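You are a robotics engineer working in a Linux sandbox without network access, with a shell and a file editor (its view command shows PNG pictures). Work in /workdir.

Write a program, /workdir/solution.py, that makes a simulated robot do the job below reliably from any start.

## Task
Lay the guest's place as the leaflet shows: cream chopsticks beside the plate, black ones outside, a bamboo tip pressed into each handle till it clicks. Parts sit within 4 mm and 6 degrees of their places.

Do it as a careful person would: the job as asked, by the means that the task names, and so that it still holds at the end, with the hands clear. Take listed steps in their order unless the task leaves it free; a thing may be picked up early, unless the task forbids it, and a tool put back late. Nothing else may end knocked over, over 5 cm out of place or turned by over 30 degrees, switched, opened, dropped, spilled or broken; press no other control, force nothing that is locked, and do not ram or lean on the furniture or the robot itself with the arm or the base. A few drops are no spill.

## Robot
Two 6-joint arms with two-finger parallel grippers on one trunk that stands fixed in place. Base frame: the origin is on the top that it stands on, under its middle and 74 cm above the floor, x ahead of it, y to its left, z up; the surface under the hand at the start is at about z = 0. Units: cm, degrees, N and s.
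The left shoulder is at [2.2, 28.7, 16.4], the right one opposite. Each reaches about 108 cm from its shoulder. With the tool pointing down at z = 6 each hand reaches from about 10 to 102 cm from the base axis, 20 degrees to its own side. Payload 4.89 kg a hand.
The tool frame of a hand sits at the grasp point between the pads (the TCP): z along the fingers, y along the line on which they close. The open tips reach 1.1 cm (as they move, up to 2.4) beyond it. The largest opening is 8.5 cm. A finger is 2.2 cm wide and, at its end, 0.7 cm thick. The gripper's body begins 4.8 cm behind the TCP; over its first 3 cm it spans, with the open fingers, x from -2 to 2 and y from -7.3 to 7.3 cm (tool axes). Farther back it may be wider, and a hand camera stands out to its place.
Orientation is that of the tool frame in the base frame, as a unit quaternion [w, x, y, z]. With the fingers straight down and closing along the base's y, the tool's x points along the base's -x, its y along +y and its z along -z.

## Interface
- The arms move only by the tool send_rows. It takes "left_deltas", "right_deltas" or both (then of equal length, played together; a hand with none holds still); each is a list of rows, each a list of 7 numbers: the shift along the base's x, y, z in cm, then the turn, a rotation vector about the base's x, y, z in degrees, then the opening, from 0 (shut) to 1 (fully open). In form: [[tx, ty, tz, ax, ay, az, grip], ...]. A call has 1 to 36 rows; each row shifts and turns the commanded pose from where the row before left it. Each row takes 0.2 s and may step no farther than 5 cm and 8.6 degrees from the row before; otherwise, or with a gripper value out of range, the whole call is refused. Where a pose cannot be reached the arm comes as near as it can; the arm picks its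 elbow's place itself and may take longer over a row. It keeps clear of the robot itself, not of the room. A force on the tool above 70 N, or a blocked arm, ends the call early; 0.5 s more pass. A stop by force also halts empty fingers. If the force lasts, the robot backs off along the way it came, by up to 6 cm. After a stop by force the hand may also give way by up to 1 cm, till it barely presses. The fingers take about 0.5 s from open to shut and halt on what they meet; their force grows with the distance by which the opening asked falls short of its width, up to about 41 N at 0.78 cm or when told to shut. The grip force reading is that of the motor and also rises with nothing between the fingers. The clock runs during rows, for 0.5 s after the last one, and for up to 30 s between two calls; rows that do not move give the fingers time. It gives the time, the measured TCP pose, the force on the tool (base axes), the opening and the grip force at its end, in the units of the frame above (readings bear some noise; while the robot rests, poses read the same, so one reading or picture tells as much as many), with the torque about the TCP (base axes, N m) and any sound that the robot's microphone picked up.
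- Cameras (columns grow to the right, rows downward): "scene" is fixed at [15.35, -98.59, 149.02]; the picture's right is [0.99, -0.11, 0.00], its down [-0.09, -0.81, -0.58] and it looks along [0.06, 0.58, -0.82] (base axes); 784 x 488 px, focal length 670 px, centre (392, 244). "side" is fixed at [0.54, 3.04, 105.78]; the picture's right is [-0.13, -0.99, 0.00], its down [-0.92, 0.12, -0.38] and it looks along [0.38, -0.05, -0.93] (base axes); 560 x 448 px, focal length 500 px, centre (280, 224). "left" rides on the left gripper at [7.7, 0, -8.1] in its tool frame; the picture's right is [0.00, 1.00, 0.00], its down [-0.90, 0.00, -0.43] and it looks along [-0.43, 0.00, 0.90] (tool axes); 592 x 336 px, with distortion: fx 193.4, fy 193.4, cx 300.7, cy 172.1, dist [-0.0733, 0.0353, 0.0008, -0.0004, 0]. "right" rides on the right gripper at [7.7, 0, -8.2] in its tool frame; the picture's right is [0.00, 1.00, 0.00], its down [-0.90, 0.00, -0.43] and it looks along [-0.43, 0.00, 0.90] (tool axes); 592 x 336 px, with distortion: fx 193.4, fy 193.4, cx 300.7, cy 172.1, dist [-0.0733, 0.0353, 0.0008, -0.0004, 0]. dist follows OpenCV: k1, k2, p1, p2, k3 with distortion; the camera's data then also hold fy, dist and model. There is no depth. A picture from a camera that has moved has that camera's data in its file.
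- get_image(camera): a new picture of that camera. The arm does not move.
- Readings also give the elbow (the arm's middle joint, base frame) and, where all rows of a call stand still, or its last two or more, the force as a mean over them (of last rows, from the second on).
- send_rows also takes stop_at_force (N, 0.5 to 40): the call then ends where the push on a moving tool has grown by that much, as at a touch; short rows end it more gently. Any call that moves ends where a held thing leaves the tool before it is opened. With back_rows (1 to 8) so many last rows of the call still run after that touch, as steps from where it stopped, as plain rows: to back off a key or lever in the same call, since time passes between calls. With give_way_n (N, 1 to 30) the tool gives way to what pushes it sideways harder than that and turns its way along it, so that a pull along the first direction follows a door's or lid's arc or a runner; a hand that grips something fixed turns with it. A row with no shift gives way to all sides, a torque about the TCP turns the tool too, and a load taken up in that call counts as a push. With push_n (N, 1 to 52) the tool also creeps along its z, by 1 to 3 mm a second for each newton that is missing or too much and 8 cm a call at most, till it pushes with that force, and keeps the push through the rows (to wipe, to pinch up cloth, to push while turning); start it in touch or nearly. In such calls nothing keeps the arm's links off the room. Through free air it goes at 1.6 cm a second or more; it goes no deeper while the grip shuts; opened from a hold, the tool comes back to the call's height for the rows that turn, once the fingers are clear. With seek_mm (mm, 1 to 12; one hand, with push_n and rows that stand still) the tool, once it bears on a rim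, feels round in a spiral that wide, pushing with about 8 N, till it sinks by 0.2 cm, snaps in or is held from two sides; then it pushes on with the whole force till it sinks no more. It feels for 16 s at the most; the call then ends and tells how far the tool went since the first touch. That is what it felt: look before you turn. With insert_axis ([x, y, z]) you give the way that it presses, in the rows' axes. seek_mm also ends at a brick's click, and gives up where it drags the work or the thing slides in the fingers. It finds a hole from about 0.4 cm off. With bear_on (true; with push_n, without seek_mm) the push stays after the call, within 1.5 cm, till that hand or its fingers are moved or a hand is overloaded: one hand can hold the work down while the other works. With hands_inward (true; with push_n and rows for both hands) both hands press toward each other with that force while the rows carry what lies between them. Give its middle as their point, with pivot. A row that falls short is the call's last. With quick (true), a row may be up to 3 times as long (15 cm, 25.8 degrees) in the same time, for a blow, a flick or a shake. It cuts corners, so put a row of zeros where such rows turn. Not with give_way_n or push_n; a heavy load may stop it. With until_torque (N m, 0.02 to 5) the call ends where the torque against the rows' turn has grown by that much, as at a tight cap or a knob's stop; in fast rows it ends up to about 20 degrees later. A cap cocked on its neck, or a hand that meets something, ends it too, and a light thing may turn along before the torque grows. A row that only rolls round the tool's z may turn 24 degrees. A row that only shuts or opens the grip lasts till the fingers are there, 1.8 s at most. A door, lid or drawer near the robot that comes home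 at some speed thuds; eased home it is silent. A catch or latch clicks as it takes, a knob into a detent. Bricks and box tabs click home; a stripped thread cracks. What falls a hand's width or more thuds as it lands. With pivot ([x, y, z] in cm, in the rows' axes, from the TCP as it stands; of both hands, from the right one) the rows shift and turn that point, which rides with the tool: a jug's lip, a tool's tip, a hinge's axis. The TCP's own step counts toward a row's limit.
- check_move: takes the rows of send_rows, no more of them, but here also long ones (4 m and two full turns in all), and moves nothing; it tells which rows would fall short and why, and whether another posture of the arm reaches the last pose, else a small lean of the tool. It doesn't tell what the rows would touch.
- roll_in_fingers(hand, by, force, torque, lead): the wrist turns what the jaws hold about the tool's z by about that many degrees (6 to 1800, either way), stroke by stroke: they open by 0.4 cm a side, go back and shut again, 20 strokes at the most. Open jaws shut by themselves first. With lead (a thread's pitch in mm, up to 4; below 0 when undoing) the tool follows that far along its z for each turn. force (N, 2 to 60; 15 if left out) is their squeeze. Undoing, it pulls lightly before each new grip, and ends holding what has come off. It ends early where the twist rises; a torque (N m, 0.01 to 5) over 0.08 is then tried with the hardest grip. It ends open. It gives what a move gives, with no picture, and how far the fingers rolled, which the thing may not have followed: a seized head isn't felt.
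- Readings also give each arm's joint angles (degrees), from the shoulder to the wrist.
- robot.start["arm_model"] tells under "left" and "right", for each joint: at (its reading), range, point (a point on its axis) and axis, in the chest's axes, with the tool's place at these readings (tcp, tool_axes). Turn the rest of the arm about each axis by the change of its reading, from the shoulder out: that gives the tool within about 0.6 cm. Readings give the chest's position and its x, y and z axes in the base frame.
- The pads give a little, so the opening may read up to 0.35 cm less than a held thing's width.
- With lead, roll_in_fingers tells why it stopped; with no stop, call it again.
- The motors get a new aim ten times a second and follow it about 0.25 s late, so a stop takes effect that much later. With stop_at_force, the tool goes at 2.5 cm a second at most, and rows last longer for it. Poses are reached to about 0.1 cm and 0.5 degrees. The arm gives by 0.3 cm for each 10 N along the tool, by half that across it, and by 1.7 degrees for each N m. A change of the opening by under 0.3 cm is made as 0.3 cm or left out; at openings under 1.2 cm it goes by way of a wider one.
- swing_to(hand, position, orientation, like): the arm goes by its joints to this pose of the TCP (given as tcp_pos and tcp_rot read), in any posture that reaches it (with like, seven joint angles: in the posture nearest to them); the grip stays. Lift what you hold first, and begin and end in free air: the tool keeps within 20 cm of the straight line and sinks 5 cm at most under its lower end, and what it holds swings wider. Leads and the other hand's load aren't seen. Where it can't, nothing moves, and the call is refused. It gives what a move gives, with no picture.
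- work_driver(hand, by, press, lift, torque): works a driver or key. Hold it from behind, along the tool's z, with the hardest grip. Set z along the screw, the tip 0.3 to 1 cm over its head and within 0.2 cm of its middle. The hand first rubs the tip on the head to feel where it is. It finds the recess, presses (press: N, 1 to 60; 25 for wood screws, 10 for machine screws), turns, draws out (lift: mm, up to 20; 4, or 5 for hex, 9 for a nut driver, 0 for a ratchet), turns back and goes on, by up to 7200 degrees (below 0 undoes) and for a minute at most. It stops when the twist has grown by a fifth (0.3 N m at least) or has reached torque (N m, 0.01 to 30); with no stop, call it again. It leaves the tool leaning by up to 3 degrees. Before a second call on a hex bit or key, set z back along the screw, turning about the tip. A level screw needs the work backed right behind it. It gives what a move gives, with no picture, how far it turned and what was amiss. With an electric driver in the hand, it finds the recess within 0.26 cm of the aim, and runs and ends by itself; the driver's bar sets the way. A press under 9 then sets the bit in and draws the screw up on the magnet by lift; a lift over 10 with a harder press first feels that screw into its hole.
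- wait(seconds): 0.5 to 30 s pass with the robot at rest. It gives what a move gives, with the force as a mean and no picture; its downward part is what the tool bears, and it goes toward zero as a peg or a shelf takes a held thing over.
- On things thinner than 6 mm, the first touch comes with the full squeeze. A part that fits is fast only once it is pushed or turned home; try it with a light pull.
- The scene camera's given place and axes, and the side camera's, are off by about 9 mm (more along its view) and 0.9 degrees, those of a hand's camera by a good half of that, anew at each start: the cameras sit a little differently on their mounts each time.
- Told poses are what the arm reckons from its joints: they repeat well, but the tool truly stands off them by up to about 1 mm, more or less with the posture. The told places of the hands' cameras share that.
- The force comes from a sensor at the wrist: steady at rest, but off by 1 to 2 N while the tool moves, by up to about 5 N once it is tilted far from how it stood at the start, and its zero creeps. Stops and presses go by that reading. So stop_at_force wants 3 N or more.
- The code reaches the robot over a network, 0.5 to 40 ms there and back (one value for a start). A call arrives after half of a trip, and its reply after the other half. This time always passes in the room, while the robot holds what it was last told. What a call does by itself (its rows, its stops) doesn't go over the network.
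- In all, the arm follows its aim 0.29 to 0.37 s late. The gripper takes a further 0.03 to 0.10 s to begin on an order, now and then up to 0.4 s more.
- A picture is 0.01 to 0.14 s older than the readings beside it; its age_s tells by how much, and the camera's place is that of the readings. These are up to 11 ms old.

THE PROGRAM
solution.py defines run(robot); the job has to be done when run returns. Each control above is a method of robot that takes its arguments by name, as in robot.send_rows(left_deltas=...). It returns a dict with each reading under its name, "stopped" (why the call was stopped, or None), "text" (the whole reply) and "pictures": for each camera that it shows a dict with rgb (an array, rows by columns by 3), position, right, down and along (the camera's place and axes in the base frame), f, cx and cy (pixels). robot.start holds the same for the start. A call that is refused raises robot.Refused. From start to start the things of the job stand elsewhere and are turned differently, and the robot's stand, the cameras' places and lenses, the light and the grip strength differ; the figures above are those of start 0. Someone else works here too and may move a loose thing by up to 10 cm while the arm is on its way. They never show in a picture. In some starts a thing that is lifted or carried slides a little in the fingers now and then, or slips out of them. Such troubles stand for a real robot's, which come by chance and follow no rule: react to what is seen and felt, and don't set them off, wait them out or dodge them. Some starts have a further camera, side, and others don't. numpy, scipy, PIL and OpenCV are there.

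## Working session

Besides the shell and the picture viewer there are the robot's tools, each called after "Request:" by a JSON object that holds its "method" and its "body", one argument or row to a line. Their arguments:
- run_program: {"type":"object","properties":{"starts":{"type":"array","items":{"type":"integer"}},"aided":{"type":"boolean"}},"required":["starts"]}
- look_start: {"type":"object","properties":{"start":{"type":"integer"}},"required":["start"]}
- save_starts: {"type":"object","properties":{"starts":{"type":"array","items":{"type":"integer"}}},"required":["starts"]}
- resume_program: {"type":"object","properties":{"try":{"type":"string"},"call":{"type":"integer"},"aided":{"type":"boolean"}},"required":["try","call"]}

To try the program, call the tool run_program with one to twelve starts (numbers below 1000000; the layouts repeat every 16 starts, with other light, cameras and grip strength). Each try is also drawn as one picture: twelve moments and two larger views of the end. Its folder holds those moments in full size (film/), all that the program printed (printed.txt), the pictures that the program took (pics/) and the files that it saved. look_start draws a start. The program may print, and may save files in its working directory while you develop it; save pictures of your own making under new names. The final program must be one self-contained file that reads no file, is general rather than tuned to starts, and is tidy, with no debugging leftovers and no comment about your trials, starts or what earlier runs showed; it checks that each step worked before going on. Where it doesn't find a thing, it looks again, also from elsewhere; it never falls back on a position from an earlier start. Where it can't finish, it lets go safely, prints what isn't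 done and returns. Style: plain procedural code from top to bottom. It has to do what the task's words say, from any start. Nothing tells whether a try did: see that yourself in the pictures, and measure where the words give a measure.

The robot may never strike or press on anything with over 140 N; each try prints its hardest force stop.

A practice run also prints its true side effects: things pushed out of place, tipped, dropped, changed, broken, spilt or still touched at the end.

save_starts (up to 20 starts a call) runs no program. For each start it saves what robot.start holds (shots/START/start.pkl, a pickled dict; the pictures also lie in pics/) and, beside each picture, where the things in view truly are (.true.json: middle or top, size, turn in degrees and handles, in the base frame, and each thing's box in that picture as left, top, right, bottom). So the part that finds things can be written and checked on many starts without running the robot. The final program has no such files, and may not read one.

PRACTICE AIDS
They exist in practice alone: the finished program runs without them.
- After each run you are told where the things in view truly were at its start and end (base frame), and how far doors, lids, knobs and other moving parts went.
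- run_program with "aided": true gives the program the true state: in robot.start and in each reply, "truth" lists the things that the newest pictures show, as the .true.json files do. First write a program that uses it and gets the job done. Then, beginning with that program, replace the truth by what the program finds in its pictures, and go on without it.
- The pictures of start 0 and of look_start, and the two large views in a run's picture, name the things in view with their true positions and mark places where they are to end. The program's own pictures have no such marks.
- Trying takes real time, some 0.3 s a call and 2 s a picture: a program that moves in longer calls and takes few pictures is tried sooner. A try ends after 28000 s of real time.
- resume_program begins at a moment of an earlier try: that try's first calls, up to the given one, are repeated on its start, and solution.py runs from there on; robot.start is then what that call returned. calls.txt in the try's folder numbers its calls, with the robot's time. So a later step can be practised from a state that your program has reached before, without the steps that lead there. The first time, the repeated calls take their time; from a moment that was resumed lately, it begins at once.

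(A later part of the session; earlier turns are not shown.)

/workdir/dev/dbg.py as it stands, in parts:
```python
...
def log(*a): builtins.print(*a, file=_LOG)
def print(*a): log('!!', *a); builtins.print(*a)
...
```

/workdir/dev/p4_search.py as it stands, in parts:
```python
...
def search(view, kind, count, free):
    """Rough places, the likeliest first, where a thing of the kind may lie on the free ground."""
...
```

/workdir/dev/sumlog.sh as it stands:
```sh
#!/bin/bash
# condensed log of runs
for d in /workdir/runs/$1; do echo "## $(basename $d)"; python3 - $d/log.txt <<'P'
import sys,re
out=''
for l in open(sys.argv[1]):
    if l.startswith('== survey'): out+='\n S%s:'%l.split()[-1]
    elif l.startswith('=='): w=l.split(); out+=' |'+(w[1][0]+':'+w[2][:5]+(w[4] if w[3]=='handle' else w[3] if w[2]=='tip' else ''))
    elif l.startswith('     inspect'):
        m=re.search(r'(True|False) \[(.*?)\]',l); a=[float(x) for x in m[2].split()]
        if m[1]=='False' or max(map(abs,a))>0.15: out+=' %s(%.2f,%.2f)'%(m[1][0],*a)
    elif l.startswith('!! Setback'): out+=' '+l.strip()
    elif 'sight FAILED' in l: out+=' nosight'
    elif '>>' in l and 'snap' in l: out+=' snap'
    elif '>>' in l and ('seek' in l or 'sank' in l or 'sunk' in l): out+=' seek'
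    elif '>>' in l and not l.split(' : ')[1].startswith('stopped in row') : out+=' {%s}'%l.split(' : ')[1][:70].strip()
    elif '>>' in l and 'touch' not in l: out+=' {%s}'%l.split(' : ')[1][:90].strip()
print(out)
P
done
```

Request:
{"method": "run_program", "body": {
  "starts": [2,3,4,5,6,9,10,12],
  "aided": true
}}

```text
start 2: the program ran to its end; ended at 763 s after 550 calls; force stops 0; side effects: none; picture: runs/024_start2/film.png
truly, at the start (base frame, cm): lacquer place board middle [37.6, 9.5, 0.7], turned -90.0 degrees; chopstick rest middle [25.4, 44.8, 1.4], turned -88.0 degrees; bone plate middle [42.5, 42.2, 1.7], turned -88.0 degrees; handleless cup middle [30.6, 34.0, 3.1], turned -88.0 degrees; cream chopstick handle middle [30.8, -14.9, 2.2], turned -91.0 degrees; cream chopstick handle middle [30.7, -19.9, 2.2], turned -91.0 degrees; black chopstick handle middle [30.6, -24.9, 2.2], turned -91.0 degrees; black chopstick handle middle [30.5, -29.9, 2.2], turned -91.0 degrees; bamboo tip middle [45.9, -15.3, 2.0], turned -91.0 degrees; bamboo tip middle [45.8, -20.3, 2.0], turned -91.0 degrees; bamboo tip middle [45.7, -25.2, 2.0], turned -91.0 degrees; bamboo tip middle [45.6, -30.3, 2.0], turned -91.0 degrees; place setting leaflet middle [65.3, 10.9, 13.3], turned -93.0 degrees; chopstick tray middle [36.6, -22.6, 1.1], turned -91.0 degrees; china tray middle [36.5, 42.0, 0.7], turned -88.0 degrees
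truly, at the end (base frame, cm): lacquer place board middle [37.4, 9.5, 0.7], turned -90.0 degrees; chopstick rest middle [43.0, 1.2, 1.9], turned -90.0 degrees; bone plate middle [32.6, 17.0, 2.2], turned -21.0 degrees; handleless cup middle [45.6, 17.1, 3.6], turned -94.0 degrees; cream chopstick handle middle [35.1, 5.8, 2.0], turned -90.0 degrees; cream chopstick handle middle [35.2, 3.1, 2.0], turned -90.0 degrees; black chopstick handle middle [35.3, -0.7, 2.0], turned -90.0 degrees; black chopstick handle middle [35.1, -3.3, 2.0], turned -90.0 degrees; bamboo tip middle [46.3, 5.7, 2.7], turned -89.0 degrees; bamboo tip middle [46.3, 3.1, 2.7], turned -89.0 degrees; bamboo tip middle [46.7, -0.7, 2.8], turned -92.0 degrees; bamboo tip middle [46.2, -3.3, 2.7], turned -88.0 degrees; china tray middle [36.5, 42.0, 0.7], turned -88.0 degrees; red napkin middle [56.5, -78.9, 2.3], its own corners [[52.6, -76.2, 0.1], [56.3, -88.6, 0.1], [60.8, -77.3, 3.9], [59.8, -67.1, 0.4]], 18% lying open
The place is laid.
errors [0.17 0.11 0.11 0.15 0.14 0.18 0.18 0.37 0.23 0.16 0.26]
calls {'send_rows': 295, 'check_move': 159, 'get_image': 96} real 1241 cpu 46

start 3: the program ran to its end; ended at 823 s after 606 calls; force stops 0; side effects: none; picture: runs/024_start3/film.png
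truly, at the start (base frame, cm): lacquer place board middle [32.2, 3.7, 0.7], turned -91.0 degrees; chopstick rest middle [24.0, 40.5, 1.4], turned -84.0 degrees; bone plate middle [41.2, 39.0, 1.7], turned -84.0 degrees; handleless cup middle [29.8, 30.1, 3.1], turned -84.0 degrees; cream chopstick handle middle [24.8, -21.6, 2.2], turned -90.0 degrees; cream chopstick handle middle [24.9, -26.6, 2.2], turned -90.0 degrees; black chopstick handle middle [24.9, -31.6, 2.2], turned -90.0 degrees; black chopstick handle middle [24.9, -36.6, 2.2], turned -90.0 degrees; bamboo tip middle [39.9, -21.6, 2.0], turned -89.0 degrees; bamboo tip middle [40.0, -26.6, 2.0], turned -89.0 degrees; bamboo tip middle [40.0, -31.5, 2.0], turned -90.0 degrees; bamboo tip middle [40.0, -36.6, 2.0], turned -89.0 degrees; place setting leaflet middle [60.8, -0.1, 13.3], turned -89.0 degrees; chopstick tray middle [30.8, -29.1, 1.1], turned -90.0 degrees; china tray middle [35.2, 38.4, 0.7], turned -84.0 degrees
truly, at the end (base frame, cm): lacquer place board middle [32.4, 3.6, 0.7], turned -92.0 degrees; chopstick rest middle [37.7, -4.8, 1.9], turned -92.0 degrees; bone plate middle [28.0, 11.5, 2.2], turned -18.0 degrees; handleless cup middle [40.9, 11.2, 3.6], turned -85.0 degrees; cream chopstick handle middle [30.0, -0.1, 2.0], turned -92.0 degrees; cream chopstick handle middle [29.9, -2.6, 2.0], turned -92.0 degrees; black chopstick handle middle [29.8, -6.5, 2.0], turned -92.0 degrees; black chopstick handle middle [29.8, -9.1, 2.0], turned -92.0 degrees; bamboo tip middle [41.1, -0.5, 2.7], turned -91.0 degrees; bamboo tip middle [41.0, -3.0, 2.7], turned -90.0 degrees; bamboo tip middle [40.9, -6.9, 2.7], turned -94.0 degrees; bamboo tip middle [40.9, -9.5, 2.7], turned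 -93.0 degrees; china tray middle [35.2, 38.4, 0.7], turned -84.0 degrees; red napkin middle [51.5, -83.8, 2.3], its own corners [[47.6, -81.2, 0.1], [51.3, -93.6, 0.1], [55.9, -82.3, 3.9], [54.9, -72.1, 0.4]], 18% lying open; chopstick tray middle [30.8, -29.0, 1.1], turned -90.0 degrees
Setback: the tip 4 does not click home.
The place is laid.
errors [0.1  0.12 0.11 0.12 0.09 0.23 0.21 0.23 0.2  0.13 0.14]
calls {'send_rows': 317, 'check_move': 181, 'get_image': 108} real 1316 cpu 46

start 4: the program ran to its end; ended at 632 s after 435 calls; force stops 0; side effects: none; picture: runs/024_start4/film.png
truly, at the start (base frame, cm): lacquer place board middle [31.0, 4.3, 0.7], turned -92.0 degrees; chopstick rest middle [23.6, 42.5, 1.4], turned -91.0 degrees; bone plate middle [40.6, 39.0, 1.7], turned -91.0 degrees; handleless cup middle [28.3, 31.4, 3.1], turned -91.0 degrees; cream chopstick handle middle [26.3, -20.2, 2.2], turned -92.0 degrees; cream chopstick handle middle [26.2, -25.2, 2.2], turned -92.0 degrees; black chopstick handle middle [26.0, -30.2, 2.2], turned -92.0 degrees; black chopstick handle middle [25.8, -35.2, 2.2], turned -92.0 degrees; bamboo tip middle [41.4, -20.8, 2.0], turned -92.0 degrees; bamboo tip middle [41.2, -25.8, 2.0], turned -92.0 degrees; bamboo tip middle [41.1, -30.7, 2.0], turned -92.0 degrees; bamboo tip middle [40.9, -35.8, 2.0], turned -92.0 degrees; place setting leaflet middle [61.1, -0.7, 13.3], turned -90.0 degrees; chopstick tray middle [32.0, -27.9, 1.1], turned -92.0 degrees
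truly, at the end (base frame, cm): lacquer place board middle [30.9, 4.4, 0.7], turned -92.0 degrees; chopstick rest middle [36.0, -4.1, 1.9], turned -92.0 degrees; bone plate middle [26.3, 12.4, 2.2], turned -25.0 degrees; handleless cup middle [39.3, 11.9, 3.6], turned -95.0 degrees; cream chopstick handle middle [28.4, 0.7, 2.0], turned -92.0 degrees; cream chopstick handle middle [28.3, -1.9, 2.0], turned -92.0 degrees; black chopstick handle middle [28.4, -5.6, 2.0], turned -92.0 degrees; black chopstick handle middle [28.1, -8.3, 2.0], turned -92.0 degrees; bamboo tip middle [39.6, 0.2, 2.8], turned -91.0 degrees; bamboo tip middle [39.5, -2.3, 2.8], turned -91.0 degrees; bamboo tip middle [39.5, -6.1, 2.8], turned -94.0 degrees; bamboo tip middle [39.2, -8.8, 2.8], turned -91.0 degrees; china tray middle [34.6, 39.1, 0.7], turned -91.0 degrees; red napkin middle [51.5, -83.9, 2.3], its own corners [[47.6, -81.2, 0.1], [51.3, -93.6, 0.1], [55.8, -82.3, 3.9], [54.8, -72.1, 0.4]], 18% lying open
The place is laid.
errors [0.13 0.19 0.2  0.07 0.18 0.22 0.15 0.1  0.27 0.06 0.12]
calls {'send_rows': 235, 'check_move': 124, 'get_image': 76} real 1024 cpu 43

start 5: the program ran to its end; ended at 987 s after 741 calls; force stops 0; side effects: none; picture: runs/024_start5/film.png
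truly, at the start (base frame, cm): lacquer place board middle [33.0, 2.5, 0.7], turned -91.0 degrees; chopstick rest middle [20.5, 37.2, 1.4], turned -87.0 degrees; bone plate middle [37.6, 34.9, 1.7], turned -87.0 degrees; handleless cup middle [25.9, 26.5, 3.1], turned -87.0 degrees; cream chopstick handle middle [27.2, -21.0, 2.2], turned -90.0 degrees; cream chopstick handle middle [27.2, -26.0, 2.2], turned -90.0 degrees; black chopstick handle middle [27.2, -31.0, 2.2], turned -90.0 degrees; black chopstick handle middle [27.2, -36.0, 2.2], turned -90.0 degrees; bamboo tip middle [42.3, -21.0, 2.0], turned -90.0 degrees; bamboo tip middle [42.3, -26.0, 2.0], turned -90.0 degrees; bamboo tip middle [42.3, -30.9, 2.0], turned -90.0 degrees; bamboo tip middle [42.3, -36.0, 2.0], turned -90.0 degrees; place setting leaflet middle [61.0, 1.5, 13.3], turned -90.0 degrees; chopstick tray middle [33.1, -28.5, 1.1], turned -90.0 degrees; china tray middle [31.6, 34.6, 0.7], turned -87.0 degrees
truly, at the end (base frame, cm): lacquer place board middle [32.9, 2.4, 0.7], turned -91.0 degrees; chopstick rest middle [38.2, -5.8, 1.9], turned -91.0 degrees; bone plate middle [37.6, 34.9, 1.7], turned -87.0 degrees; handleless cup middle [25.9, 26.5, 3.1], turned -87.0 degrees; cream chopstick handle middle [30.6, -1.3, 2.0], turned -91.0 degrees; cream chopstick handle middle [28.0, 9.6, 1.5], turned -90.0 degrees; black chopstick handle middle [30.6, -7.7, 2.0], turned -90.0 degrees; black chopstick handle middle [30.6, -10.3, 2.0], turned -90.0 degrees; bamboo tip middle [41.8, -1.4, 2.8], turned -89.0 degrees; bamboo tip middle [44.8, -26.0, 2.1], turned -111.0 degrees; bamboo tip middle [42.3, -30.9, 2.0], turned -90.0 degrees; bamboo tip middle [42.3, -36.0, 2.0], turned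 -90.0 degrees; china tray middle [31.6, 34.6, 0.7], turned -87.0 degrees; red napkin middle [51.5, -83.8, 2.3], its own corners [[47.6, -81.2, 0.1], [51.3, -93.6, 0.1], [55.9, -82.3, 3.9], [54.9, -72.1, 0.4]], 18% lying open; chopstick tray middle [33.1, -28.5, 1.1], turned -90.0 degrees
Setback: no tip part is where one was expected.
Setback: the fingers did not get the tip 2.
Setback: the fingers did not get the tip 2.
Setback: the fingers did not get the tip 2.
Setback: the tip 2 lies the other way round.
Not done: tip 2, tip 3, tip 4, cup, plate.
errors [ 0.1   0.07  2.57  0.05  0.07  0.05  2.61  6.41  9.01 22.44 26.42]
calls {'send_rows': 359, 'check_move': 221, 'get_image': 161} real 1383 cpu 92

start 6: the program ran to its end; ended at 900 s after 686 calls; force stops 0; side effects: none; picture: runs/024_start6/film.png
truly, at the start (base frame, cm): lacquer place board middle [37.2, 3.3, 0.7], turned -94.0 degrees; chopstick rest middle [25.7, 41.5, 1.4], turned -88.0 degrees; bone plate middle [42.8, 39.1, 1.7], turned -88.0 degrees; handleless cup middle [31.0, 30.8, 3.1], turned -88.0 degrees; cream chopstick handle middle [32.1, -21.8, 2.2], turned -90.0 degrees; cream chopstick handle middle [32.1, -26.8, 2.2], turned -90.0 degrees; black chopstick handle middle [32.1, -31.8, 2.2], turned -90.0 degrees; black chopstick handle middle [32.1, -36.8, 2.2], turned -90.0 degrees; bamboo tip middle [47.2, -21.8, 2.0], turned -90.0 degrees; bamboo tip middle [47.2, -26.8, 2.0], turned -90.0 degrees; bamboo tip middle [47.2, -31.7, 2.0], turned -90.0 degrees; bamboo tip middle [47.2, -36.8, 2.0], turned -90.0 degrees; place setting leaflet middle [63.6, 3.5, 13.3], turned -90.0 degrees; chopstick tray middle [38.0, -29.3, 1.1], turned -90.0 degrees
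truly, at the end (base frame, cm): lacquer place board middle [37.1, 3.4, 0.7], turned -94.0 degrees; chopstick rest middle [41.9, -5.1, 1.9], turned -94.0 degrees; bone plate middle [42.8, 39.1, 1.7], turned -88.0 degrees; handleless cup middle [31.0, 30.8, 3.1], turned -88.0 degrees; cream chopstick handle middle [37.6, 10.5, 1.5], turned -135.0 degrees; cream chopstick handle middle [34.3, -2.8, 2.0], turned -94.0 degrees; black chopstick handle middle [34.0, -6.5, 2.0], turned -94.0 degrees; black chopstick handle middle [33.8, -9.1, 2.0], turned -94.0 degrees; bamboo tip middle [49.6, -21.6, 2.1], turned 90.0 degrees; bamboo tip middle [47.2, -26.6, 2.0], turned -90.0 degrees; bamboo tip middle [47.2, -31.6, 2.0], turned -90.0 degrees; bamboo tip middle [47.2, -36.6, 2.0], turned -90.0 degrees; china tray middle [36.8, 38.8, 0.7], turned -88.0 degrees; red napkin middle [56.5, -83.8, 2.3], its own corners [[52.6, -81.2, 0.1], [56.3, -93.6, 0.1], [60.9, -82.3, 3.9], [59.9, -72.1, 0.4]], 18% lying open; chopstick tray middle [38.0, -29.1, 1.1], turned -90.0 degrees
Setback: the tip 1 does not click home.
Setback: the fingers did not get the tip 1.
Setback: the fingers did not get the tip 1.
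Setback: the fingers did not get the tip 1.
Setback: the fingers did not get the tip 1.
Not done: tip 1, tip 2, tip 3, tip 4, cup, plate.
errors [ 0.1   2.69  0.17  0.17  0.18 21.02 18.52 14.93 12.54 25.11 29.34]
calls {'send_rows': 356, 'check_move': 190, 'get_image': 140} real 1287 cpu 61

start 9: the program ran to its end; ended at 1472 s after 1020 calls; force stops 0; side effects: none; picture: runs/024_start9/film.png
truly, at the start (base frame, cm): lacquer place board middle [32.6, 8.5, 0.7], turned -90.0 degrees; chopstick rest middle [23.6, 48.5, 1.4], turned -96.0 degrees; bone plate middle [40.2, 43.5, 1.7], turned -96.0 degrees; handleless cup middle [27.2, 37.0, 3.1], turned -96.0 degrees; cream chopstick handle middle [25.0, -16.4, 2.2], turned -93.0 degrees; cream chopstick handle middle [24.8, -21.4, 2.2], turned -93.0 degrees; black chopstick handle middle [24.5, -26.4, 2.2], turned -93.0 degrees; black chopstick handle middle [24.3, -31.4, 2.2], turned -93.0 degrees; bamboo tip middle [40.1, -17.2, 2.0], turned -93.0 degrees; bamboo tip middle [39.9, -22.2, 2.0], turned -93.0 degrees; bamboo tip middle [39.6, -27.1, 2.0], turned -93.0 degrees; bamboo tip middle [39.4, -32.2, 2.0], turned -93.0 degrees; place setting leaflet middle [59.2, 3.3, 13.3], turned -87.0 degrees; chopstick tray middle [30.6, -24.2, 1.1], turned -93.0 degrees; china tray middle [34.2, 44.1, 0.7], turned -96.0 degrees
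truly, at the end (base frame, cm): lacquer place board middle [32.7, 8.6, 0.7], turned -90.0 degrees; chopstick rest middle [38.2, 0.3, 1.9], turned -90.0 degrees; bone plate middle [28.0, 16.7, 2.2], turned -166.0 degrees; handleless cup middle [41.0, 16.4, 3.6], turned -100.0 degrees; cream chopstick handle middle [30.5, 4.9, 2.0], turned -91.0 degrees; cream chopstick handle middle [30.5, 2.3, 2.0], turned -91.0 degrees; black chopstick handle middle [30.2, -1.6, 2.0], turned -90.0 degrees; black chopstick handle middle [30.4, -4.2, 2.0], turned -90.0 degrees; bamboo tip middle [41.6, 4.7, 2.8], turned -89.0 degrees; bamboo tip middle [41.7, 2.1, 2.8], turned -89.0 degrees; bamboo tip middle [41.4, -1.7, 2.7], turned -92.0 degrees; bamboo tip middle [41.5, -4.2, 2.7], turned -89.0 degrees; china tray middle [34.2, 44.1, 0.7], turned -96.0 degrees; red napkin middle [51.5, -78.9, 2.3], its own corners [[47.6, -76.2, 0.1], [51.3, -88.6, 0.1], [55.8, -77.3, 3.9], [54.8, -67.1, 0.4]], 18% lying open
Setback: the tip 3 does not click home.
Setback: the plate does not stay in its place.
The place is laid.
errors [0.21 0.1  0.15 0.17 0.24 0.06 0.2  0.15 0.22 0.23 0.25]
calls {'send_rows': 528, 'check_move': 290, 'get_image': 202} real 2186 cpu 57

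start 10: the program ran to its end; ended at 593 s after 417 calls; force stops 0; side effects: none; picture: runs/024_start10/film.png
truly, at the start (base frame, cm): lacquer place board middle [35.1, -1.6, 0.7], turned -95.0 degrees; chopstick rest middle [24.6, 35.2, 1.4], turned -91.0 degrees; bone plate middle [41.5, 31.6, 1.7], turned -91.0 degrees; handleless cup middle [29.2, 24.1, 3.1], turned -91.0 degrees; cream chopstick handle middle [32.1, -26.0, 2.2], turned -90.0 degrees; cream chopstick handle middle [32.1, -31.0, 2.2], turned -90.0 degrees; black chopstick handle middle [32.1, -36.0, 2.2], turned -90.0 degrees; black chopstick handle middle [32.1, -41.0, 2.2], turned -90.0 degrees; bamboo tip middle [47.3, -26.0, 2.0], turned -90.0 degrees; bamboo tip middle [47.3, -31.0, 2.0], turned -90.0 degrees; bamboo tip middle [47.3, -36.0, 2.0], turned -90.0 degrees; bamboo tip middle [47.3, -41.0, 2.0], turned -90.0 degrees; place setting leaflet middle [66.4, 1.4, 13.3], turned -89.0 degrees; chopstick tray middle [38.1, -33.5, 1.1], turned -90.0 degrees; china tray middle [35.5, 31.7, 0.7], turned -91.0 degrees
truly, at the end (base frame, cm): lacquer place board middle [35.2, -1.7, 0.7], turned -95.0 degrees; chopstick rest middle [40.1, -10.3, 1.9], turned -95.0 degrees; bone plate middle [31.2, 6.3, 2.2], turned -25.0 degrees; handleless cup middle [43.9, 5.4, 3.6], turned -94.0 degrees; cream chopstick handle middle [32.6, -5.1, 2.0], turned -95.0 degrees; cream chopstick handle middle [32.4, -7.8, 2.0], turned -95.0 degrees; black chopstick handle middle [32.1, -11.6, 2.0], turned -95.0 degrees; black chopstick handle middle [31.9, -14.2, 2.0], turned -95.0 degrees; bamboo tip middle [43.7, -6.0, 2.7], turned -93.0 degrees; bamboo tip middle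 [43.5, -8.7, 2.7], turned -93.0 degrees; bamboo tip middle [43.2, -12.5, 2.8], turned -96.0 degrees; bamboo tip middle [43.2, -15.1, 2.8], turned -94.0 degrees; china tray middle [35.5, 31.7, 0.7], turned -91.0 degrees; chopstick tray middle [38.1, -33.4, 1.1], turned -90.0 degrees
The place is laid.
errors [0.15 0.14 0.09 0.07 0.06 0.23 0.18 0.08 0.16 0.12 0.18]
calls {'send_rows': 224, 'check_move': 120, 'get_image': 73} real 942 cpu 44

start 12: the program ran to its end; ended at 742 s after 559 calls; force stops 0; side effects: none; picture: runs/024_start12/film.png
truly, at the start (base frame, cm): lacquer place board middle [32.2, 3.3, 0.7], turned -90.0 degrees; chopstick rest middle [19.8, 43.7, 1.4], turned -91.0 degrees; bone plate middle [36.8, 40.2, 1.7], turned -91.0 degrees; handleless cup middle [24.4, 32.6, 3.1], turned -91.0 degrees; cream chopstick handle middle [24.5, -22.0, 2.2], turned -88.0 degrees; cream chopstick handle middle [24.7, -27.0, 2.2], turned -88.0 degrees; black chopstick handle middle [24.9, -32.0, 2.2], turned -88.0 degrees; black chopstick handle middle [25.0, -37.0, 2.2], turned -88.0 degrees; bamboo tip middle [39.6, -21.6, 2.0], turned -88.0 degrees; bamboo tip middle [39.8, -26.6, 2.0], turned -88.0 degrees; bamboo tip middle [39.9, -31.5, 2.0], turned -88.0 degrees; bamboo tip middle [40.1, -36.6, 2.0], turned -88.0 degrees; place setting leaflet middle [59.0, -2.0, 13.3], turned -87.0 degrees
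truly, at the end (base frame, cm): lacquer place board middle [32.2, 3.3, 0.7], turned -90.0 degrees; chopstick rest middle [37.7, -5.0, 1.9], turned 90.0 degrees; bone plate middle [27.5, 11.3, 2.2], turned 40.0 degrees; handleless cup middle [40.4, 11.1, 3.6], turned -91.0 degrees; cream chopstick handle middle [30.1, -0.4, 2.0], turned -91.0 degrees; cream chopstick handle middle [30.0, -3.0, 2.0], turned -91.0 degrees; black chopstick handle middle [30.0, -6.8, 2.0], turned -90.0 degrees; black chopstick handle middle [29.9, -9.4, 2.0], turned -91.0 degrees; bamboo tip middle [41.2, -0.6, 2.8], turned -89.0 degrees; bamboo tip middle [41.1, -3.1, 2.8], turned -89.0 degrees; bamboo tip middle [41.1, -6.9, 2.8], turned -89.0 degrees; bamboo tip middle [41.1, -9.5, 2.8], turned -89.0 degrees; china tray middle [30.8, 40.3, 0.7], turned -91.0 degrees; red napkin middle [51.5, -83.9, 2.3], its own corners [[47.6, -81.2, 0.1], [51.3, -93.6, 0.1], [55.8, -82.3, 3.9], [54.8, -72.1, 0.4]], 18% lying open; chopstick tray middle [30.7, -29.4, 1.1], turned -88.0 degrees
Setback: no hand can take the chopstick rest.
Setback: no hand can take the chopstick rest.
The place is laid.
errors [0.14 0.16 0.1  0.14 0.09 0.14 0.06 0.1  0.13 0.17 0.18]
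calls {'send_rows': 275, 'check_move': 182, 'get_image': 102} real 1196 cpu 50
```

```bash
cd /workdir/dev; ./sumlog.sh '024_*' | cut -c1-700
```

```text
## 024_start10

 S3.9: |l:chops {the right tool went since the first touch: [0.16, -0.12, -0.51] [-2.8} |l:cream1 T(-0.01,-0.17) |l:cream2 |l:black3 |l:black4 |j:tip1 snap |j:tip2 snap |j:tip3 snap |j:tip4 snap |l:cup T(0.07,-0.17) |l:plate F(0.22,0.30) T(0.17,0.16)
 S560.9: T(0.00,-0.16) T(0.19,0.15)
## 024_start12

 S4.6: |l:chops !! Setback: no hand can take the chopstick rest.
 S105.5: |l:chops !! Setback: no hand can take the chopstick rest.
 S152.3: |l:chops |l:cream1 |l:cream2 |l:black3 T(0.17,0.01) |l:black4 |j:tip1 snap |j:tip2 snap |j:tip3 snap |j:tip4 snap |l:cup F(-0.09,-0.28) |l:plate F(-0.16,0.26)
 S710.1: T(0.01,-0.26)
## 024_start2

 S3.7: |l:chops {the right tool went since the first touch: [-0.21, -0.07, -0.42] [-3.4} |l:cream1 |l:cream2 |l:black3 |l:black4 |j:tip1 snap T(-0.08,-0.22) |j:tip2 snap |j:tip3 snap F(0.06,-0.25) |l:black3 |j:tip4 snap T(-0.02,-0.16) |l:cup T(0.19,-0.02) |l:plate F(0.10,0.23) T(0.22,0.08)
 S721.0: T(0.04,-0.16) T(0.19,-0.03) T(0.25,0.06)
## 024_start3

 S4.0: |l:chops {the right tool went since the first touch: [0.18, -0.25, -0.02] [2.3 5} |l:cream1 |l:cream2 |l:black3 |l:black4 |j:tip1 snap |j:tip2 snap |j:tip3 snap |j:tip4 !! Setback: the tip 4 does not click home.
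 S611.5: T(-0.00,-0.23) |j:tip4 snap |l:cup |l:plate
 S790.4:
## 024_start4

 S4.3: |l:chops {the right tool went since the first touch: [-0.29, 0.22, -0.41] [-1.6} |l:cream1 |l:cream2 |l:black3 |l:black4 |j:tip1 snap |j:tip2 snap |j:tip3 snap |j:tip4 snap |l:cup F(0.08,-0.42) |l:plate F(0.19,0.27)
 S600.0:
## 024_start5

 S4.6: |l:chops {the right tool went since the first touch: [-0.08, 0.09, -0.51] [ 0.7} |l:cream1 T(-0.04,0.16) |l:cream2 |l:black3 |l:black4 |j:tip1 snap |j:tip2 nosight !! Setback: no tip part is where one was expected.
 S446.4: T(-0.08,-0.20) T(-0.03,-0.21) |j:tip2 !! Setback: the fingers did not get the tip 2.
 S542.4: T(-0.05,-0.17) |j:tip2 !! Setback: the fingers did not get the tip 2.
 S665.4: nosight |l:cream2 |j:tip2 !! Setback: the fingers did not get the tip 2.
 S820.7: T(0.01,-0.20) nosight |l:cream2 |j:tip2 !! Setback: the tip 2 lies the other way round.
## 024_start6

 S4.5: |l:chops {the right tool went since the first touch: [-0.25, 0.07, -0.37] [ 4.6} |l:cream1 F(-0.06,0.27) |l:cream2 |l:black3 |l:black4 |j:tip1 !! Setback: the tip 1 does not click home.
 S443.5: F(0.04,-0.34) T(-0.01,-0.22) T(-0.01,-0.26) T(-0.03,-0.18) |l:cream1 |j:tip1 !! Setback: the fingers did not get the tip 1.
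 S546.1: T(-0.02,-0.26) T(-0.04,-0.21) T(-0.11,-0.22) |j:tip1 !! Setback: the fingers did not get the tip 1.
 S639.2: T(-0.05,-0.21) nosight T(-0.02,-0.17) T(-0.05,-0.25) |l:cream1 |j:tip1 !! Setback: the fingers did not get the tip 1.
 S761.5: T(-0.09,-0.20) nosight T(0.02,-0.24) T(-0.04,-0.21) T(-0.05,-0.18) |l:cream1 |j:tip1 !! Setback: the fingers did not get the tip 1.
## 024_start9

 S3.9: |l:chops {the right tool went since the first touch: [0.25, 0.02, -0.41] [4.8 1.} T(0.03,-0.19) |l:cream1 |l:cream2 |l:black3 |l:black4 |j:tip1 snap T(-0.07,-0.16) |j:tip2 snap T(0.01,-0.22) |j:tip3 !! Setback: the tip 3 does not click home.
 S573.2: T(0.05,-0.26) T(0.09,-0.23) T(0.11,-0.23) T(0.18,-0.11) |j:tip3 snap T(0.09,-0.18) |j:tip4 snap F(0.12,-0.22) |l:black4 |l:cup F(0.34,0.45) |l:plate F(0.30,-0.19) F(-0.28,0.10) F(-0.32,-0.01) F(-0.28,0.15) !! Setback: the plate does not stay in its place.
 S978.5: F(0.03,-0.39) T(0.05,-0.28) T(0.01,-0.27) |l:cream1 T(-0.17,-0.02) |l:plate F(-0.09,0.38) F(-0.24,0.18) T(-0.24,0.13)
 S1182.3: T(0.06,-0.26) T(0.04,-0.25) F(-0.28,0.18) |l:plate F(-0.26,0.16) F(-0.23,0.12) T(-0.19,0.04)
 S1359.1: F(0.00,-0.38) T(0.06,-0.26) T(-0.16,0.06) |l:cream2
```

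```bash
cd /workdir/dev; f(){ grep -A$3 -m1 "$2" ../runs/024_start$1/log.txt | grep -v -e "miss " -e unreach -e "^  \[v.*take" -e "feel.*take" | cut -c1-170; }; f 6 "== join tip 1" 85
```

```text
== join tip 1 [ 47.2  -21.79   2.   360.41   0.  ] t 288.7
   plan ((3.7, -2.1999999999999993, 1.04, 90, 4.1), 'right', array([ 0.94,  0.  ,  1.61,  0.  , 20.  ,  0.  ]), array([-2.8 ,  0.  ,  2.11,  0.  , -8.  ,  0.  ]))
     sight tip moved [-0.03  0.05  0.   -0.29  0.  ] err [-0.03  0.05  0.    0.12  0.  ] clar [1.57]
  [v038 left look_from_aside join call 198]
     sight cream moved [ 0.24 -0.02  0.   -0.09  0.  ] err [ 0.29 -0.01  0.04 -0.43  0.1 ] clar [1.45]
  [v040 right join call 206]
     sight tip moved [-0.04  0.08  0.15  0.   -2.03] err [-0.08  0.02  0.07 -1.57 -2.11] clar [1.39 0.92]
     sight cream moved [-0.2   0.06  0.    0.32  0.  ] err [ 0.1  -0.04 -0.   -0.11  0.1 ] clar [1.44]
  >> 325.0 right press_home join : stopped in row 26 (right hand): touch [0.3 0.  0.8] 0.55
     feel right ['press_home'] asked 2.60 went 2.00 aside [0.01 0.13 0.05] True [0.3 0.  0.8]
  >> 329.9 right press_home join : stopped in row 22 (right hand): touch [ 1.   0.1 -0.1] 0.61
     feel right ['press_home'] asked 2.60 went 1.45 aside [-0.01  0.01  0.13] True [ 1.   0.1 -0.1]
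     feel right ['press_home'] asked 5.25 went 5.24 aside [-0.01 -0.05  0.06] False [-0.3  0.4  0.4]
  [v041 left set_down join call 211]
     sight cream moved [-0.   -0.04  0.   -0.7   0.  ] err [ 0.05 -0.01  0.02 -0.7  -0.05] clar [1.33]
  >> 336.7 left set_down join : stopped in row 5 (left hand): touch [-0.8 -0.5  1.1] 0.87
     feel left ['set_down'] asked 0.84 went 0.17 aside [ 0.    0.01 -0.  ] True [-0.8 -0.5  1.1]
  [v042 left look_from_aside join call 224]
     sight cream moved [-0.05 -0.01 -0.    0.08  0.  ] err [ 0.09 -0.04  0.03 -0.16  0.1 ] clar [1.45]
  [v044 right join call 232]
     sight tip moved [ 2.06 -0.02 -0.02  0.    6.74] err [ -0.22  -0.06  -1.07 -12.14 -19.12] clar [1.23 0.69]
     sight cream moved [ 0.08  0.13 -0.    0.64  0.  ] err [ 0.15 -0.03  0.    0.47  0.1 ] clar [1.37]
  >> 360.1 right press_home join : stopped in row 26 (right hand): touch [1.7 0.3 0.4] 0.61
     feel right ['press_home'] asked 2.60 went 1.90 aside [-0.02  0.01  0.3 ] True [1.7 0.3 0.4]
  >> 362.7 right press_home join : stopped in row 10 (right hand): touch [1.  0.8 0.6] 0.61
     feel right ['press_home'] asked 2.60 went 0.22 aside [-0.01  0.03  0.12] True [1.  0.8 0.6]
     feel right ['press_home'] asked 3.92 went 3.88 aside [ 0.01 -0.06 -0.15] False [ 0.2  0.3 -0.5]
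  [v045 left set_down join call 237]
     sight cream moved [-0.   -0.03  0.   -1.08  0.  ] err [ 0.14 -0.02  0.01 -0.5   0.42] clar [1.34]
  >> 368.6 left set_down join : stopped in row 5 (left hand): touch [-1.  -0.9  0.9] 0.87
     feel left ['set_down'] asked 0.91 went 0.22 aside [-0.02 -0.01 -0.  ] True [-1.  -0.9  0.9]
  [v046 left look_from_aside join call 250]
     sight cream moved [ 0.01  0.03 -0.    0.15  0.  ] err [ 0.13 -0.01  0.03 -0.46  0.1 ] clar [1.46]
  [v048 right join call 258]
     sight tip moved [ 0.8  -0.01 -0.08  0.    3.62] err [ -1.05  -0.46  -2.64 -17.56 -43.57] clar [0.   0.59]
     sight cream moved [-0.02  0.13  0.    0.04  0.  ] err [ 0.03 -0.01  0.01 -0.42  0.1 ] clar [1.41]
  >> 389.4 right press_home join : stopped in row 16 (right hand): touch [ 1.  -0.5  1.7] 0.61
     feel right ['press_home'] asked 2.60 went 0.85 aside [-0.01 -0.01  0.1 ] True [ 1.  -0.5  1.7]
     feel right ['press_home'] asked 2.65 went 2.58 aside [ 0.01 -0.01 -0.15] False [0.2 0.6 0.2]
  [v049 left set_down join call 262]
     sight cream moved [-0.   -0.05  0.   -0.42  0.  ] err [ 0.13 -0.01  0.01 -0.84 -0.24] clar [1.37]
  >> 394.5 left set_down join : stopped in row 6 (left hand): touch [-0.5 -0.7  1. ] 0.87
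     feel left ['set_down'] asked 0.99 went 0.28 aside [ 0.04 -0.02 -0.  ] True [-0.5 -0.7  1. ]
  [v050 left look_from_aside join call 275]
     sight cream moved [-0.02 -0.    0.    0.04  0.  ] err [ 0.07 -0.05  0.03 -0.34  0.1 ] clar [1.4]
  [v052 right join call 283]
     sight tip moved [ 0.07  0.03 -0.21  0.   -0.79] err [ -1.16  -0.4   -2.67 -17.57 -44.81] clar [0.  0.6]
     sight cream moved [-0.    0.09  0.    0.42  0.  ] err [ 0.09  0.03 -0.01 -0.38 -0.01] clar [1.29]
  >> 417.2 right press_home join : stopped in row 26 (right hand): touch [1.1 0.3 2.4] 0.61
     feel right ['press_home'] asked 2.60 went 1.90 aside [-0.    0.06  0.13] True [1.1 0.3 2.4]
  >> 419.9 right press_home join : stopped in row 11 (right hand): touch [0.8 0.4 1.1] 0.61
     feel right ['press_home'] asked 2.60 went 0.28 aside [-0.01  0.01  0.14] True [0.8 0.4 1.1]
     feel right ['press_home'] asked 3.98 went 4.00 aside [ 0.    0.02 -0.03] False [-0.5  0.3  0.4]
  [v053 left set_down join call 288]
     sight cream moved [-0.   -0.04  0.   -0.61  0.  ] err [ 0.31 -0.05 -0.02 -0.86  0.09] clar [1.39]
  >> 425.9 left set_down join : stopped in row 6 (left hand): touch [-0.7 -0.7  0.7] 0.87
     feel left ['set_down'] asked 0.95 went 0.30 aside [ 0.03 -0.05 -0.  ] True [-0.7 -0.7  0.7]
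!! Setback: the tip 1 does not click home.
  >> 437.8 right let_go : stopped in row 25 (right hand): touch [0.1 0.  0.7] 0.61
     feel right ['let_go'] asked 3.01 went 2.31 aside [ 0.01  0.01 -0.  ] True [0.1 0.  0.7]
== survey t 443.5
```

```bash
cd /workdir/dev; f(){ grep -A$3 -m1 "$2" ../runs/024_start$1/log.txt | grep -v -e "miss " -e unreach -e "^  \[v.*take" -e "feel.*take" -e set_down | cut -c1-150; }; f 3 "== join tip 4" 50; f 9 "== join tip 3" 50; f 5 "== join tip 2" 50
```

```text
== join tip 4 [ 39.97 -36.63   2.     0.99   0.  ] t 458.6
   plan ((12.7, -2.1999999999999993, 1.04, 90, 4.1), 'right', array([ 0.94,  0.  ,  1.61,  0.  , 20.  ,  0.  ]), array([-2.8 ,  0.  ,  2.11,  0.  , -8
     sight tip moved [ 0.03  0.07  0.   -0.27  0.  ] err [-0.   -0.06  0.    0.72  0.  ] clar [1.44]
  [v057 left look_from_aside join call 338]
     sight black moved [ 0.1   0.01 -0.   -0.02  0.  ] err [ 0.2  -0.07  0.03  0.07  0.1 ] clar [0.82]
  [v059 right join call 346]
     sight tip moved [ 0.01  0.05  0.09  0.   -2.52] err [ 0.03  0.    0.1  -1.51 -1.81] clar [1.32 0.86]
     sight black moved [-0.09 -0.01  0.    0.42  0.  ] err [ 0.09 -0.08  0.01  0.5   0.1 ] clar [1.54]
  >> 494.4 right press_home join : stopped in row 24 (right hand): touch [ 2.4 -0.1  0.4] 0.51
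     feel right ['press_home'] asked 2.60 went 1.70 aside [-0.   -0.03  0.03] True [ 2.4 -0.1  0.4]
  >> 497.3 right press_home join : stopped in row 12 (right hand): touch [ 2.3 -0.2  1.1] 0.51
     feel right ['press_home'] asked 2.60 went 0.45 aside [ 0.   -0.03 -0.05] True [ 2.3 -0.2  1.1]
     feel right ['press_home'] asked 3.95 went 3.90 aside [ 0.01  0.03 -0.09] False [0.9 0.4 0.5]
     sight black moved [ 0.    0.08 -0.   -0.03  0.  ] err [ 0.14 -0.03  0.    0.13  0.29] clar [0.94]
  [v061 left look_from_aside join call 364]
     sight black moved [ 0.16 -0.04 -0.   -0.18  0.  ] err [ 0.26 -0.01  0.03  0.37  0.1 ] clar [0.79]
  [v063 right join call 372]
     sight tip moved [-0.05 -0.    0.03  0.    0.23] err [-0.    0.07  0.11 -2.34 -1.69] clar [1.34 0.86]
     sight black moved [-0.22  0.1   0.    0.13  0.  ] err [ 0.02 -0.   -0.02  0.62  0.1 ] clar [1.54]
  >> 526.0 right press_home join : stopped in row 24 (right hand): touch [ 2.1 -0.4  0.8] 0.51
     feel right ['press_home'] asked 2.60 went 1.71 aside [-0.01 -0.07  0.05] True [ 2.1 -0.4  0.8]
  >> 528.9 right press_home join : stopped in row 11 (right hand): touch [3.2 0.5 0.2] 0.51
     feel right ['press_home'] asked 2.60 went 0.41 aside [ 0.    0.   -0.06] True [3.2 0.5 0.2]
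     feel right ['press_home'] asked 3.91 went 3.96 aside [ 0.   -0.06 -0.06] False [1.5 0.2 1.2]
     sight black moved [ 0.    0.02 -0.    0.21  0.  ] err [ 0.05  0.01 -0.01  0.6   1.07] clar [0.9]
== join tip 3 [ 39.58 -27.21   2.   356.43   0.  ] t 418.3
   plan ((10.1, -2.1999999999999993, 1.04, 90, 4.1), 'right', array([ 0.94,  0.  ,  1.61,  0.  , 20.  ,  0.  ]), array([-2.8 ,  0.  ,  2.11,  0.  , -8
     sight tip moved [-0.02  0.18  0.   -0.14  0.  ] err [-0.03  0.07  0.   -0.7   0.  ] clar [1.45]
  [v053 left look_from_aside join call 300]
     sight black moved [0.03 0.11 0.   2.49 0.  ] err [0.18 0.09 0.03 0.35 0.1 ] clar [0.91]
  [v055 right join call 308]
     sight tip moved [ 0.02 -0.04  0.11  0.   -1.78] err [ 0.02  0.01  0.05  1.52 -2.05] clar [1.43 0.96]
     sight black moved [-0.05  0.07  0.   -0.94  0.  ] err [ 0.1   0.12  0.03 -0.48  0.1 ] clar [1.4]
  >> 457.1 right press_home join : stopped in row 24 (right hand): touch [ 1.6  0.5 -0.1] 0.51
     feel right ['press_home'] asked 2.60 went 1.73 aside [ 0.    0.05 -0.01] True [ 1.6  0.5 -0.1]
  >> 459.9 right press_home join : stopped in row 11 (right hand): touch [ 0.9 -0.5  0.4] 0.51
     feel right ['press_home'] asked 2.60 went 0.40 aside [ 0.   -0.05 -0.06] True [ 0.9 -0.5  0.4]
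     feel right ['press_home'] asked 3.93 went 3.89 aside [-0.    0.03  0.03] False [-0.5  1.1  0.3]
     sight black moved [ 0.   -0.03 -0.    1.15  0.  ] err [0.13 0.12 0.01 0.56 1.17] clar [1.18]
  [v057 left look_from_aside join call 326]
     sight black moved [-0.27  0.01  0.   -0.09  0.  ] err [-0.16  0.05  0.03  0.12  0.1 ] clar [0.84]
  [v059 right join call 334]
     sight tip moved [-0.02  0.04  0.02  0.   -0.58] err [-0.02 -0.03  0.06  2.76 -2.2 ] clar [1.41 0.98]
     sight black moved [ 0.23  0.09  0.   -0.95  0.  ] err [ 0.05  0.16  0.02 -0.82  0.1 ] clar [1.38]
  >> 488.4 right press_home join : stopped in row 23 (right hand): touch [1.  0.6 0.3] 0.51
     feel right ['press_home'] asked 2.60 went 1.65 aside [ 0.    0.03 -0.02] True [1.  0.6 0.3]
  >> 491.1 right press_home join : stopped in row 11 (right hand): touch [1.6 0.7 0.1] 0.51
     feel right ['press_home'] asked 2.60 went 0.44 aside [ 0.   -0.05 -0.02] True [1.6 0.7 0.1]
     feel right ['press_home'] asked 3.89 went 3.95 aside [ 0.    0.11 -0.  ] False [-0.8  0.7  0.3]
     sight black moved [ 0.   -0.07 -0.    1.39  0.  ] err [0.07 0.12 0.07 0.45 0.19] clar [1.04]
  [v061 left look_from_aside join call 352]
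== join tip 2 [ 42.13 -25.97   2.     0.29   0.  ] t 355.6
   plan ((6.3, -2.1999999999999993, 1.04, 90, 4.1), 'right', array([ 0.94,  0.  ,  1.61,  0.  , 20.  ,  0.  ]), array([-2.8 ,  0.  ,  2.11,  0.  , -8.
     sight tip moved [-0.03  0.03  0.   -0.25  0.  ] err [-0.2   0.06  0.    0.04  0.  ] clar [1.4]
  [v048 left look_from_aside join call 248]
     sight cream moved [ 0.21 -0.08  0.    0.31  0.  ] err [-0.04 -0.02  0.05  0.46  0.1 ] clar [1.24]
  [v050 right join call 256]
     sight tip moved [ 0.02 -0.03  0.06  0.   -3.01] err [-0.12  0.    0.06 -1.61 -2.59] clar [1.39 0.91]
     sight cream moved [-0.    0.05 -0.   -0.09  0.  ] err [-0.06  0.05 -0.01 -0.63  0.1 ] clar [1.55]
  >> 396.0 right press_home join : stopped in row 26 (right hand): touch [1.1 0.3 1.6] 0.56
     feel right ['press_home'] asked 2.60 went 2.02 aside [-0.    0.04  0.07] True [1.1 0.3 1.6]
  >> 401.6 right press_home join : stopped in row 25 (right hand): touch [ 0.  -0.3  1.6] 0.59
     feel right ['press_home'] asked 2.60 went 1.79 aside [-0.02 -0.1   0.26] True [ 0.  -0.3  1.6]
     feel right ['press_home'] asked 5.61 went 5.52 aside [ 0.    0.07 -0.04] False [-0.8  0.1  0.2]
     sight cream moved [-0.    0.    0.    0.45  0.  ] err [-0.05  0.05  0.03 -0.41 -0.18] clar [1.17]
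  [v052 left look_from_aside join call 274]
     sight cream moved [ 0.16 -0.   -0.   -0.06  0.  ] err [ 0.13  0.04  0.04 -0.46  0.1 ] clar [1.32]
  [v054 right join call 282]
     sight FAILED tip exp-truth [ -2.39   0.42  -0.5  -18.7  -46.58]
!! Setback: no tip part is where one was expected.
  >> 435.4 right let_go : stopped in row 28 (right hand): touch [0.6 0.3 0.6] 0.59
     feel right ['let_go'] asked 3.01 went 2.53 aside [ 0.05 -0.02 -0.  ] True [0.6 0.3 0.6]
  >> 440.3 left let_go : stopped in row 6 (left hand): touch [ 0.9 -1.   0. ] 0.87
     feel left ['let_go'] asked 1.27 went 0.27 aside [ 0.02 -0.02 -0.  ] True [ 0.9 -1.   0. ]
== survey t 446.4
  [v055 left find_board survey call 298]
  [v056 left inspect survey call 301]
```

```bash
cd /workdir/dev; cat > t19.py <<'E'
import re,glob,numpy as np
np.set_printoptions(precision=2,suppress=True,linewidth=200)
def arr(s): return np.array([float(x) for x in s.split()])
for f in sorted(glob.glob('/workdir/runs/02[34]_*/log.txt')):
    L=open(f).read().split('\n'); 
    for i,l in enumerate(L):
        if re.search(r'\[v\d+ \w+ join call',l) and 'sight tip' in L[i+1] and 'moved' in L[i+1] and 'moved' in L[i+2]:
            t=arr(re.search(r'err \[(.*?)\]',L[i+1])[1]); h=arr(re.search(r'err \[(.*?)\]',L[i+2])[1]); m=arr(re.search(r'moved \[(.*?)\]',L[i+1])[1])
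            if abs(m[0])>0.5 or abs(t[3])>9: continue
            peg=np.array([t[0],t[1]-4.3*np.radians(t[3]),t[2]-4.3*np.radians(t[4])]); mouth=np.array([h[0],h[1]+8.25*np.radians(h[3]),h[2]+8.25*np.radians(h[4])])
            k=next(j for j in range(i,i+12) if 'feel' in L[j] and 'press_home' in L[j]); w=re.search(r'went (\S+) aside \[(.*?)\] (\w+) \[(.*?)\]',L[k])
            print(f[14:-8],l.split()[0][1:],'true offset',mouth-peg,'tip ang',t[3:],'went',w[1],w[3][0],'F %.0f'%np.linalg.norm(arr(w[4])),'snap' if 'snap' in L[k-1] else 'MISS')
E
python3 t19.py
```

```text
023_start0 v057 true offset [ 0.06 -0.1  -0.09] tip ang [-1.01 -0.95] went 2.28 F F 10 snap
023_start0 v063 true offset [-0.06  0.03 -0.19] tip ang [-0.73 -1.44] went 2.20 F F 12 snap
023_start0 v069 true offset [ 0.12 -0.05 -0.19] tip ang [ 0.15 -1.08] went 2.32 F F 11 snap
023_start0 v075 true offset [ 0.13 -0.13 -0.16] tip ang [-0.69 -1.81] went 2.27 F F 11 snap
023_start1 v037 true offset [ 0.13 -0.02 -0.08] tip ang [-1.69 -1.46] went 2.39 F F 13 snap
023_start1 v044 true offset [ 0.07 -0.11 -0.02] tip ang [-2.34 -1.25] went 2.21 T F 0 snap
023_start1 v054 true offset [ 0.05  0.09 -0.29] tip ang [ 0.46 -2.67] went 0.89 T F 1 MISS
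023_start1 v058 true offset [ 0.12  0.03 -0.3 ] tip ang [ 1.78 -1.59] went 2.29 F F 13 snap
023_start1 v064 true offset [ 0.11 -0.04 -0.24] tip ang [ 0.77 -1.67] went 2.16 F F 11 snap
023_start14 v040 true offset [ 0.1   0.06 -0.15] tip ang [ 0.25 -1.86] went 2.25 F F 11 snap
023_start14 v046 true offset [ 0.13 -0.06 -0.08] tip ang [0.64 0.68] went 2.28 F F 13 snap
023_start14 v052 true offset [ 0.13  0.13 -0.14] tip ang [ 1.77 -0.9 ] went 2.34 F F 11 snap
023_start14 v058 true offset [-0.02 -0.05  1.01] tip ang [-0.38  5.19] went 2.62 F F 1 MISS
023_start14 v062 true offset [ 0.17 -0.09 -0.19] tip ang [-0.4  -2.51] went 2.29 F F 12 snap
023_start7 v037 true offset [-0.08  0.03 -0.09] tip ang [-1.11 -2.16] went 2.19 T F 2 snap
023_start7 v047 true offset [ 0.09 -0.12 -0.08] tip ang [-1.8  -0.62] went 2.24 F F 14 snap
023_start7 v053 true offset [ 0.11  0.11 -0.15] tip ang [ 0.93 -1.57] went 2.34 F F 14 snap
023_start7 v059 true offset [ 0.12  0.23 -0.08] tip ang [-1.02 -0.85] went 0.93 T F 2 MISS
023_start7 v063 true offset [ 0.11  0.01 -0.13] tip ang [-0.99 -1.13] went 2.28 T F 2 snap
024_start10 v036 true offset [ 0.11 -0.22 -0.19] tip ang [-1.83 -1.19] went 2.29 F F 10 snap
024_start10 v042 true offset [ 0.13 -0.06 -0.18] tip ang [-1.27 -2.52] went 2.35 F F 10 snap
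024_start10 v048 true offset [ 0.11  0.07 -0.12] tip ang [ 0.5  -1.44] went 2.36 F F 11 snap
024_start10 v054 true offset [ 0.17 -0.02 -0.14] tip ang [-0.73 -1.04] went 2.27 F F 12 snap
024_start12 v060 true offset [-0.03 -0.08 -0.15] tip ang [-1.24 -1.22] went 2.25 F F 11 snap
024_start12 v067 true offset [ 0.17 -0.08 -0.09] tip ang [-1.18 -1.24] went 2.31 F F 12 snap
024_start12 v074 true offset [ 0.1  -0.04 -0.26] tip ang [ 0.21 -1.89] went 2.36 F F 11 snap
024_start12 v080 true offset [ 0.16 -0.09 -0.17] tip ang [-1.05 -2.39] went 2.20 F F 9 snap
024_start2 v037 true offset [ 0.03 -0.02 -0.22] tip ang [-1.18 -1.93] went 1.60 T F 2 MISS
024_start2 v041 true offset [ 0.1  -0.11 -0.15] tip ang [-1.68 -1.54] went 1.71 T F 2 MISS
024_start2 v045 true offset [-0.06 -0.16 -0.2 ] tip ang [-2.15 -1.18] went 0.91 T F 1 MISS
024_start2 v049 true offset [ 0.04 -0.16 -0.14] tip ang [-2.27 -1.34] went 2.21 F F 10 snap
024_start2 v055 true offset [ 0.02 -0.14 -0.09] tip ang [-2.03  0.17] went 2.19 F F 12 snap
024_start2 v061 true offset [ 0.11  0.29 -0.21] tip ang [ 1.97 -1.68] went 1.92 T F 3 snap
024_start2 v071 true offset [ 0.11 -0.02 -0.09] tip ang [-1.06 -2.01] went 1.78 T F 2 MISS
024_start2 v075 true offset [ 0.12 -0.28 -0.01] tip ang [-2.69  1.03] went 2.33 F F 12 snap
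024_start3 v037 true offset [ 0.   -0.15 -0.18] tip ang [-2.62 -2.29] went 2.27 F F 13 snap
024_start3 v043 true offset [ 0.06 -0.06 -0.24] tip ang [-2.   -2.04] went 1.72 T F 3 MISS
024_start3 v047 true offset [ 0.05 -0.25 -0.16] tip ang [-3.24 -0.34] went 2.27 F F 12 snap
024_start3 v053 true offset [ 0.04  0.21 -0.15] tip ang [ 0.87 -0.74] went 2.33 F F 13 snap
024_start3 v059 true offset [ 0.06 -0.12 -0.21] tip ang [-1.51 -1.81] went 1.70 T F 2 MISS
024_start3 v063 true offset [ 0.02 -0.16 -0.24] tip ang [-2.34 -1.69] went 1.71 T F 2 MISS
024_start3 v067 true offset [ 0.07 -0.08 -0.25] tip ang [-2.38 -2.38] went 0.98 T F 1 MISS
024_start3 v071 true offset [ 0.12 -0.21 -0.18] tip ang [-2.85 -2.98] went 1.62 T F 3 MISS
024_start3 v092 true offset [ 0.04  0.05 -0.15] tip ang [0.51 0.56] went 2.31 F F 12 snap
024_start4 v036 true offset [ 0.18 -0.16 -0.23] tip ang [-1.05 -2.03] went 2.25 F F 12 snap
024_start4 v042 true offset [ 0.1  -0.16 -0.19] tip ang [-1.24 -1.54] went 2.33 F F 13 snap
024_start4 v048 true offset [-0.02  0.07 -0.12] tip ang [ 2.01 -1.24] went 2.29 F F 11 snap
024_start4 v054 true offset [ 0.05 -0.11 -0.17] tip ang [-1.12 -1.53] went 2.26 F F 11 snap
024_start5 v043 true offset [-0.01 -0.06 -0.25] tip ang [-1.75 -1.9 ] went 2.28 F F 10 snap
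024_start5 v050 true offset [ 0.06 -0.16 -0.25] tip ang [-1.61 -2.59] went 2.02 T F 2 MISS
024_start6 v040 true offset [ 0.18 -0.19 -0.21] tip ang [-1.57 -2.11] went 2.00 T F 1 MISS
024_start9 v038 true offset [ 0.12 -0.11 -0.25] tip ang [-1.24 -2.62] went 0.99 T F 2 MISS
024_start9 v042 true offset [ 0.02 -0.35 -0.15] tip ang [-4.9 -2.3] went 2.32 F F 13 snap
024_start9 v048 true offset [ 0.06 -0.02 -0.25] tip ang [-2.2  -1.72] went 2.28 F F 10 snap
024_start9 v055 true offset [ 0.08  0.15 -0.16] tip ang [ 1.52 -2.05] went 1.73 T F 2 MISS
024_start9 v059 true offset [ 0.07  0.28 -0.19] tip ang [ 2.76 -2.2 ] went 1.65 T F 1 MISS
024_start9 v063 true offset [ 0.03  0.11 -0.23] tip ang [ 2.22 -1.69] went 0.96 T F 2 MISS
024_start9 v067 true offset [ 0.06  0.26 -0.17] tip ang [ 3.13 -2.17] went 1.65 T F 2 MISS
024_start9 v089 true offset [ 0.1   0.09 -0.17] tip ang [ 1.18 -1.39] went 2.32 F F 12 snap
024_start9 v096 true offset [ 0.09 -0.12 -0.24] tip ang [-2.16 -1.81] went 2.31 F F 10 snap
```

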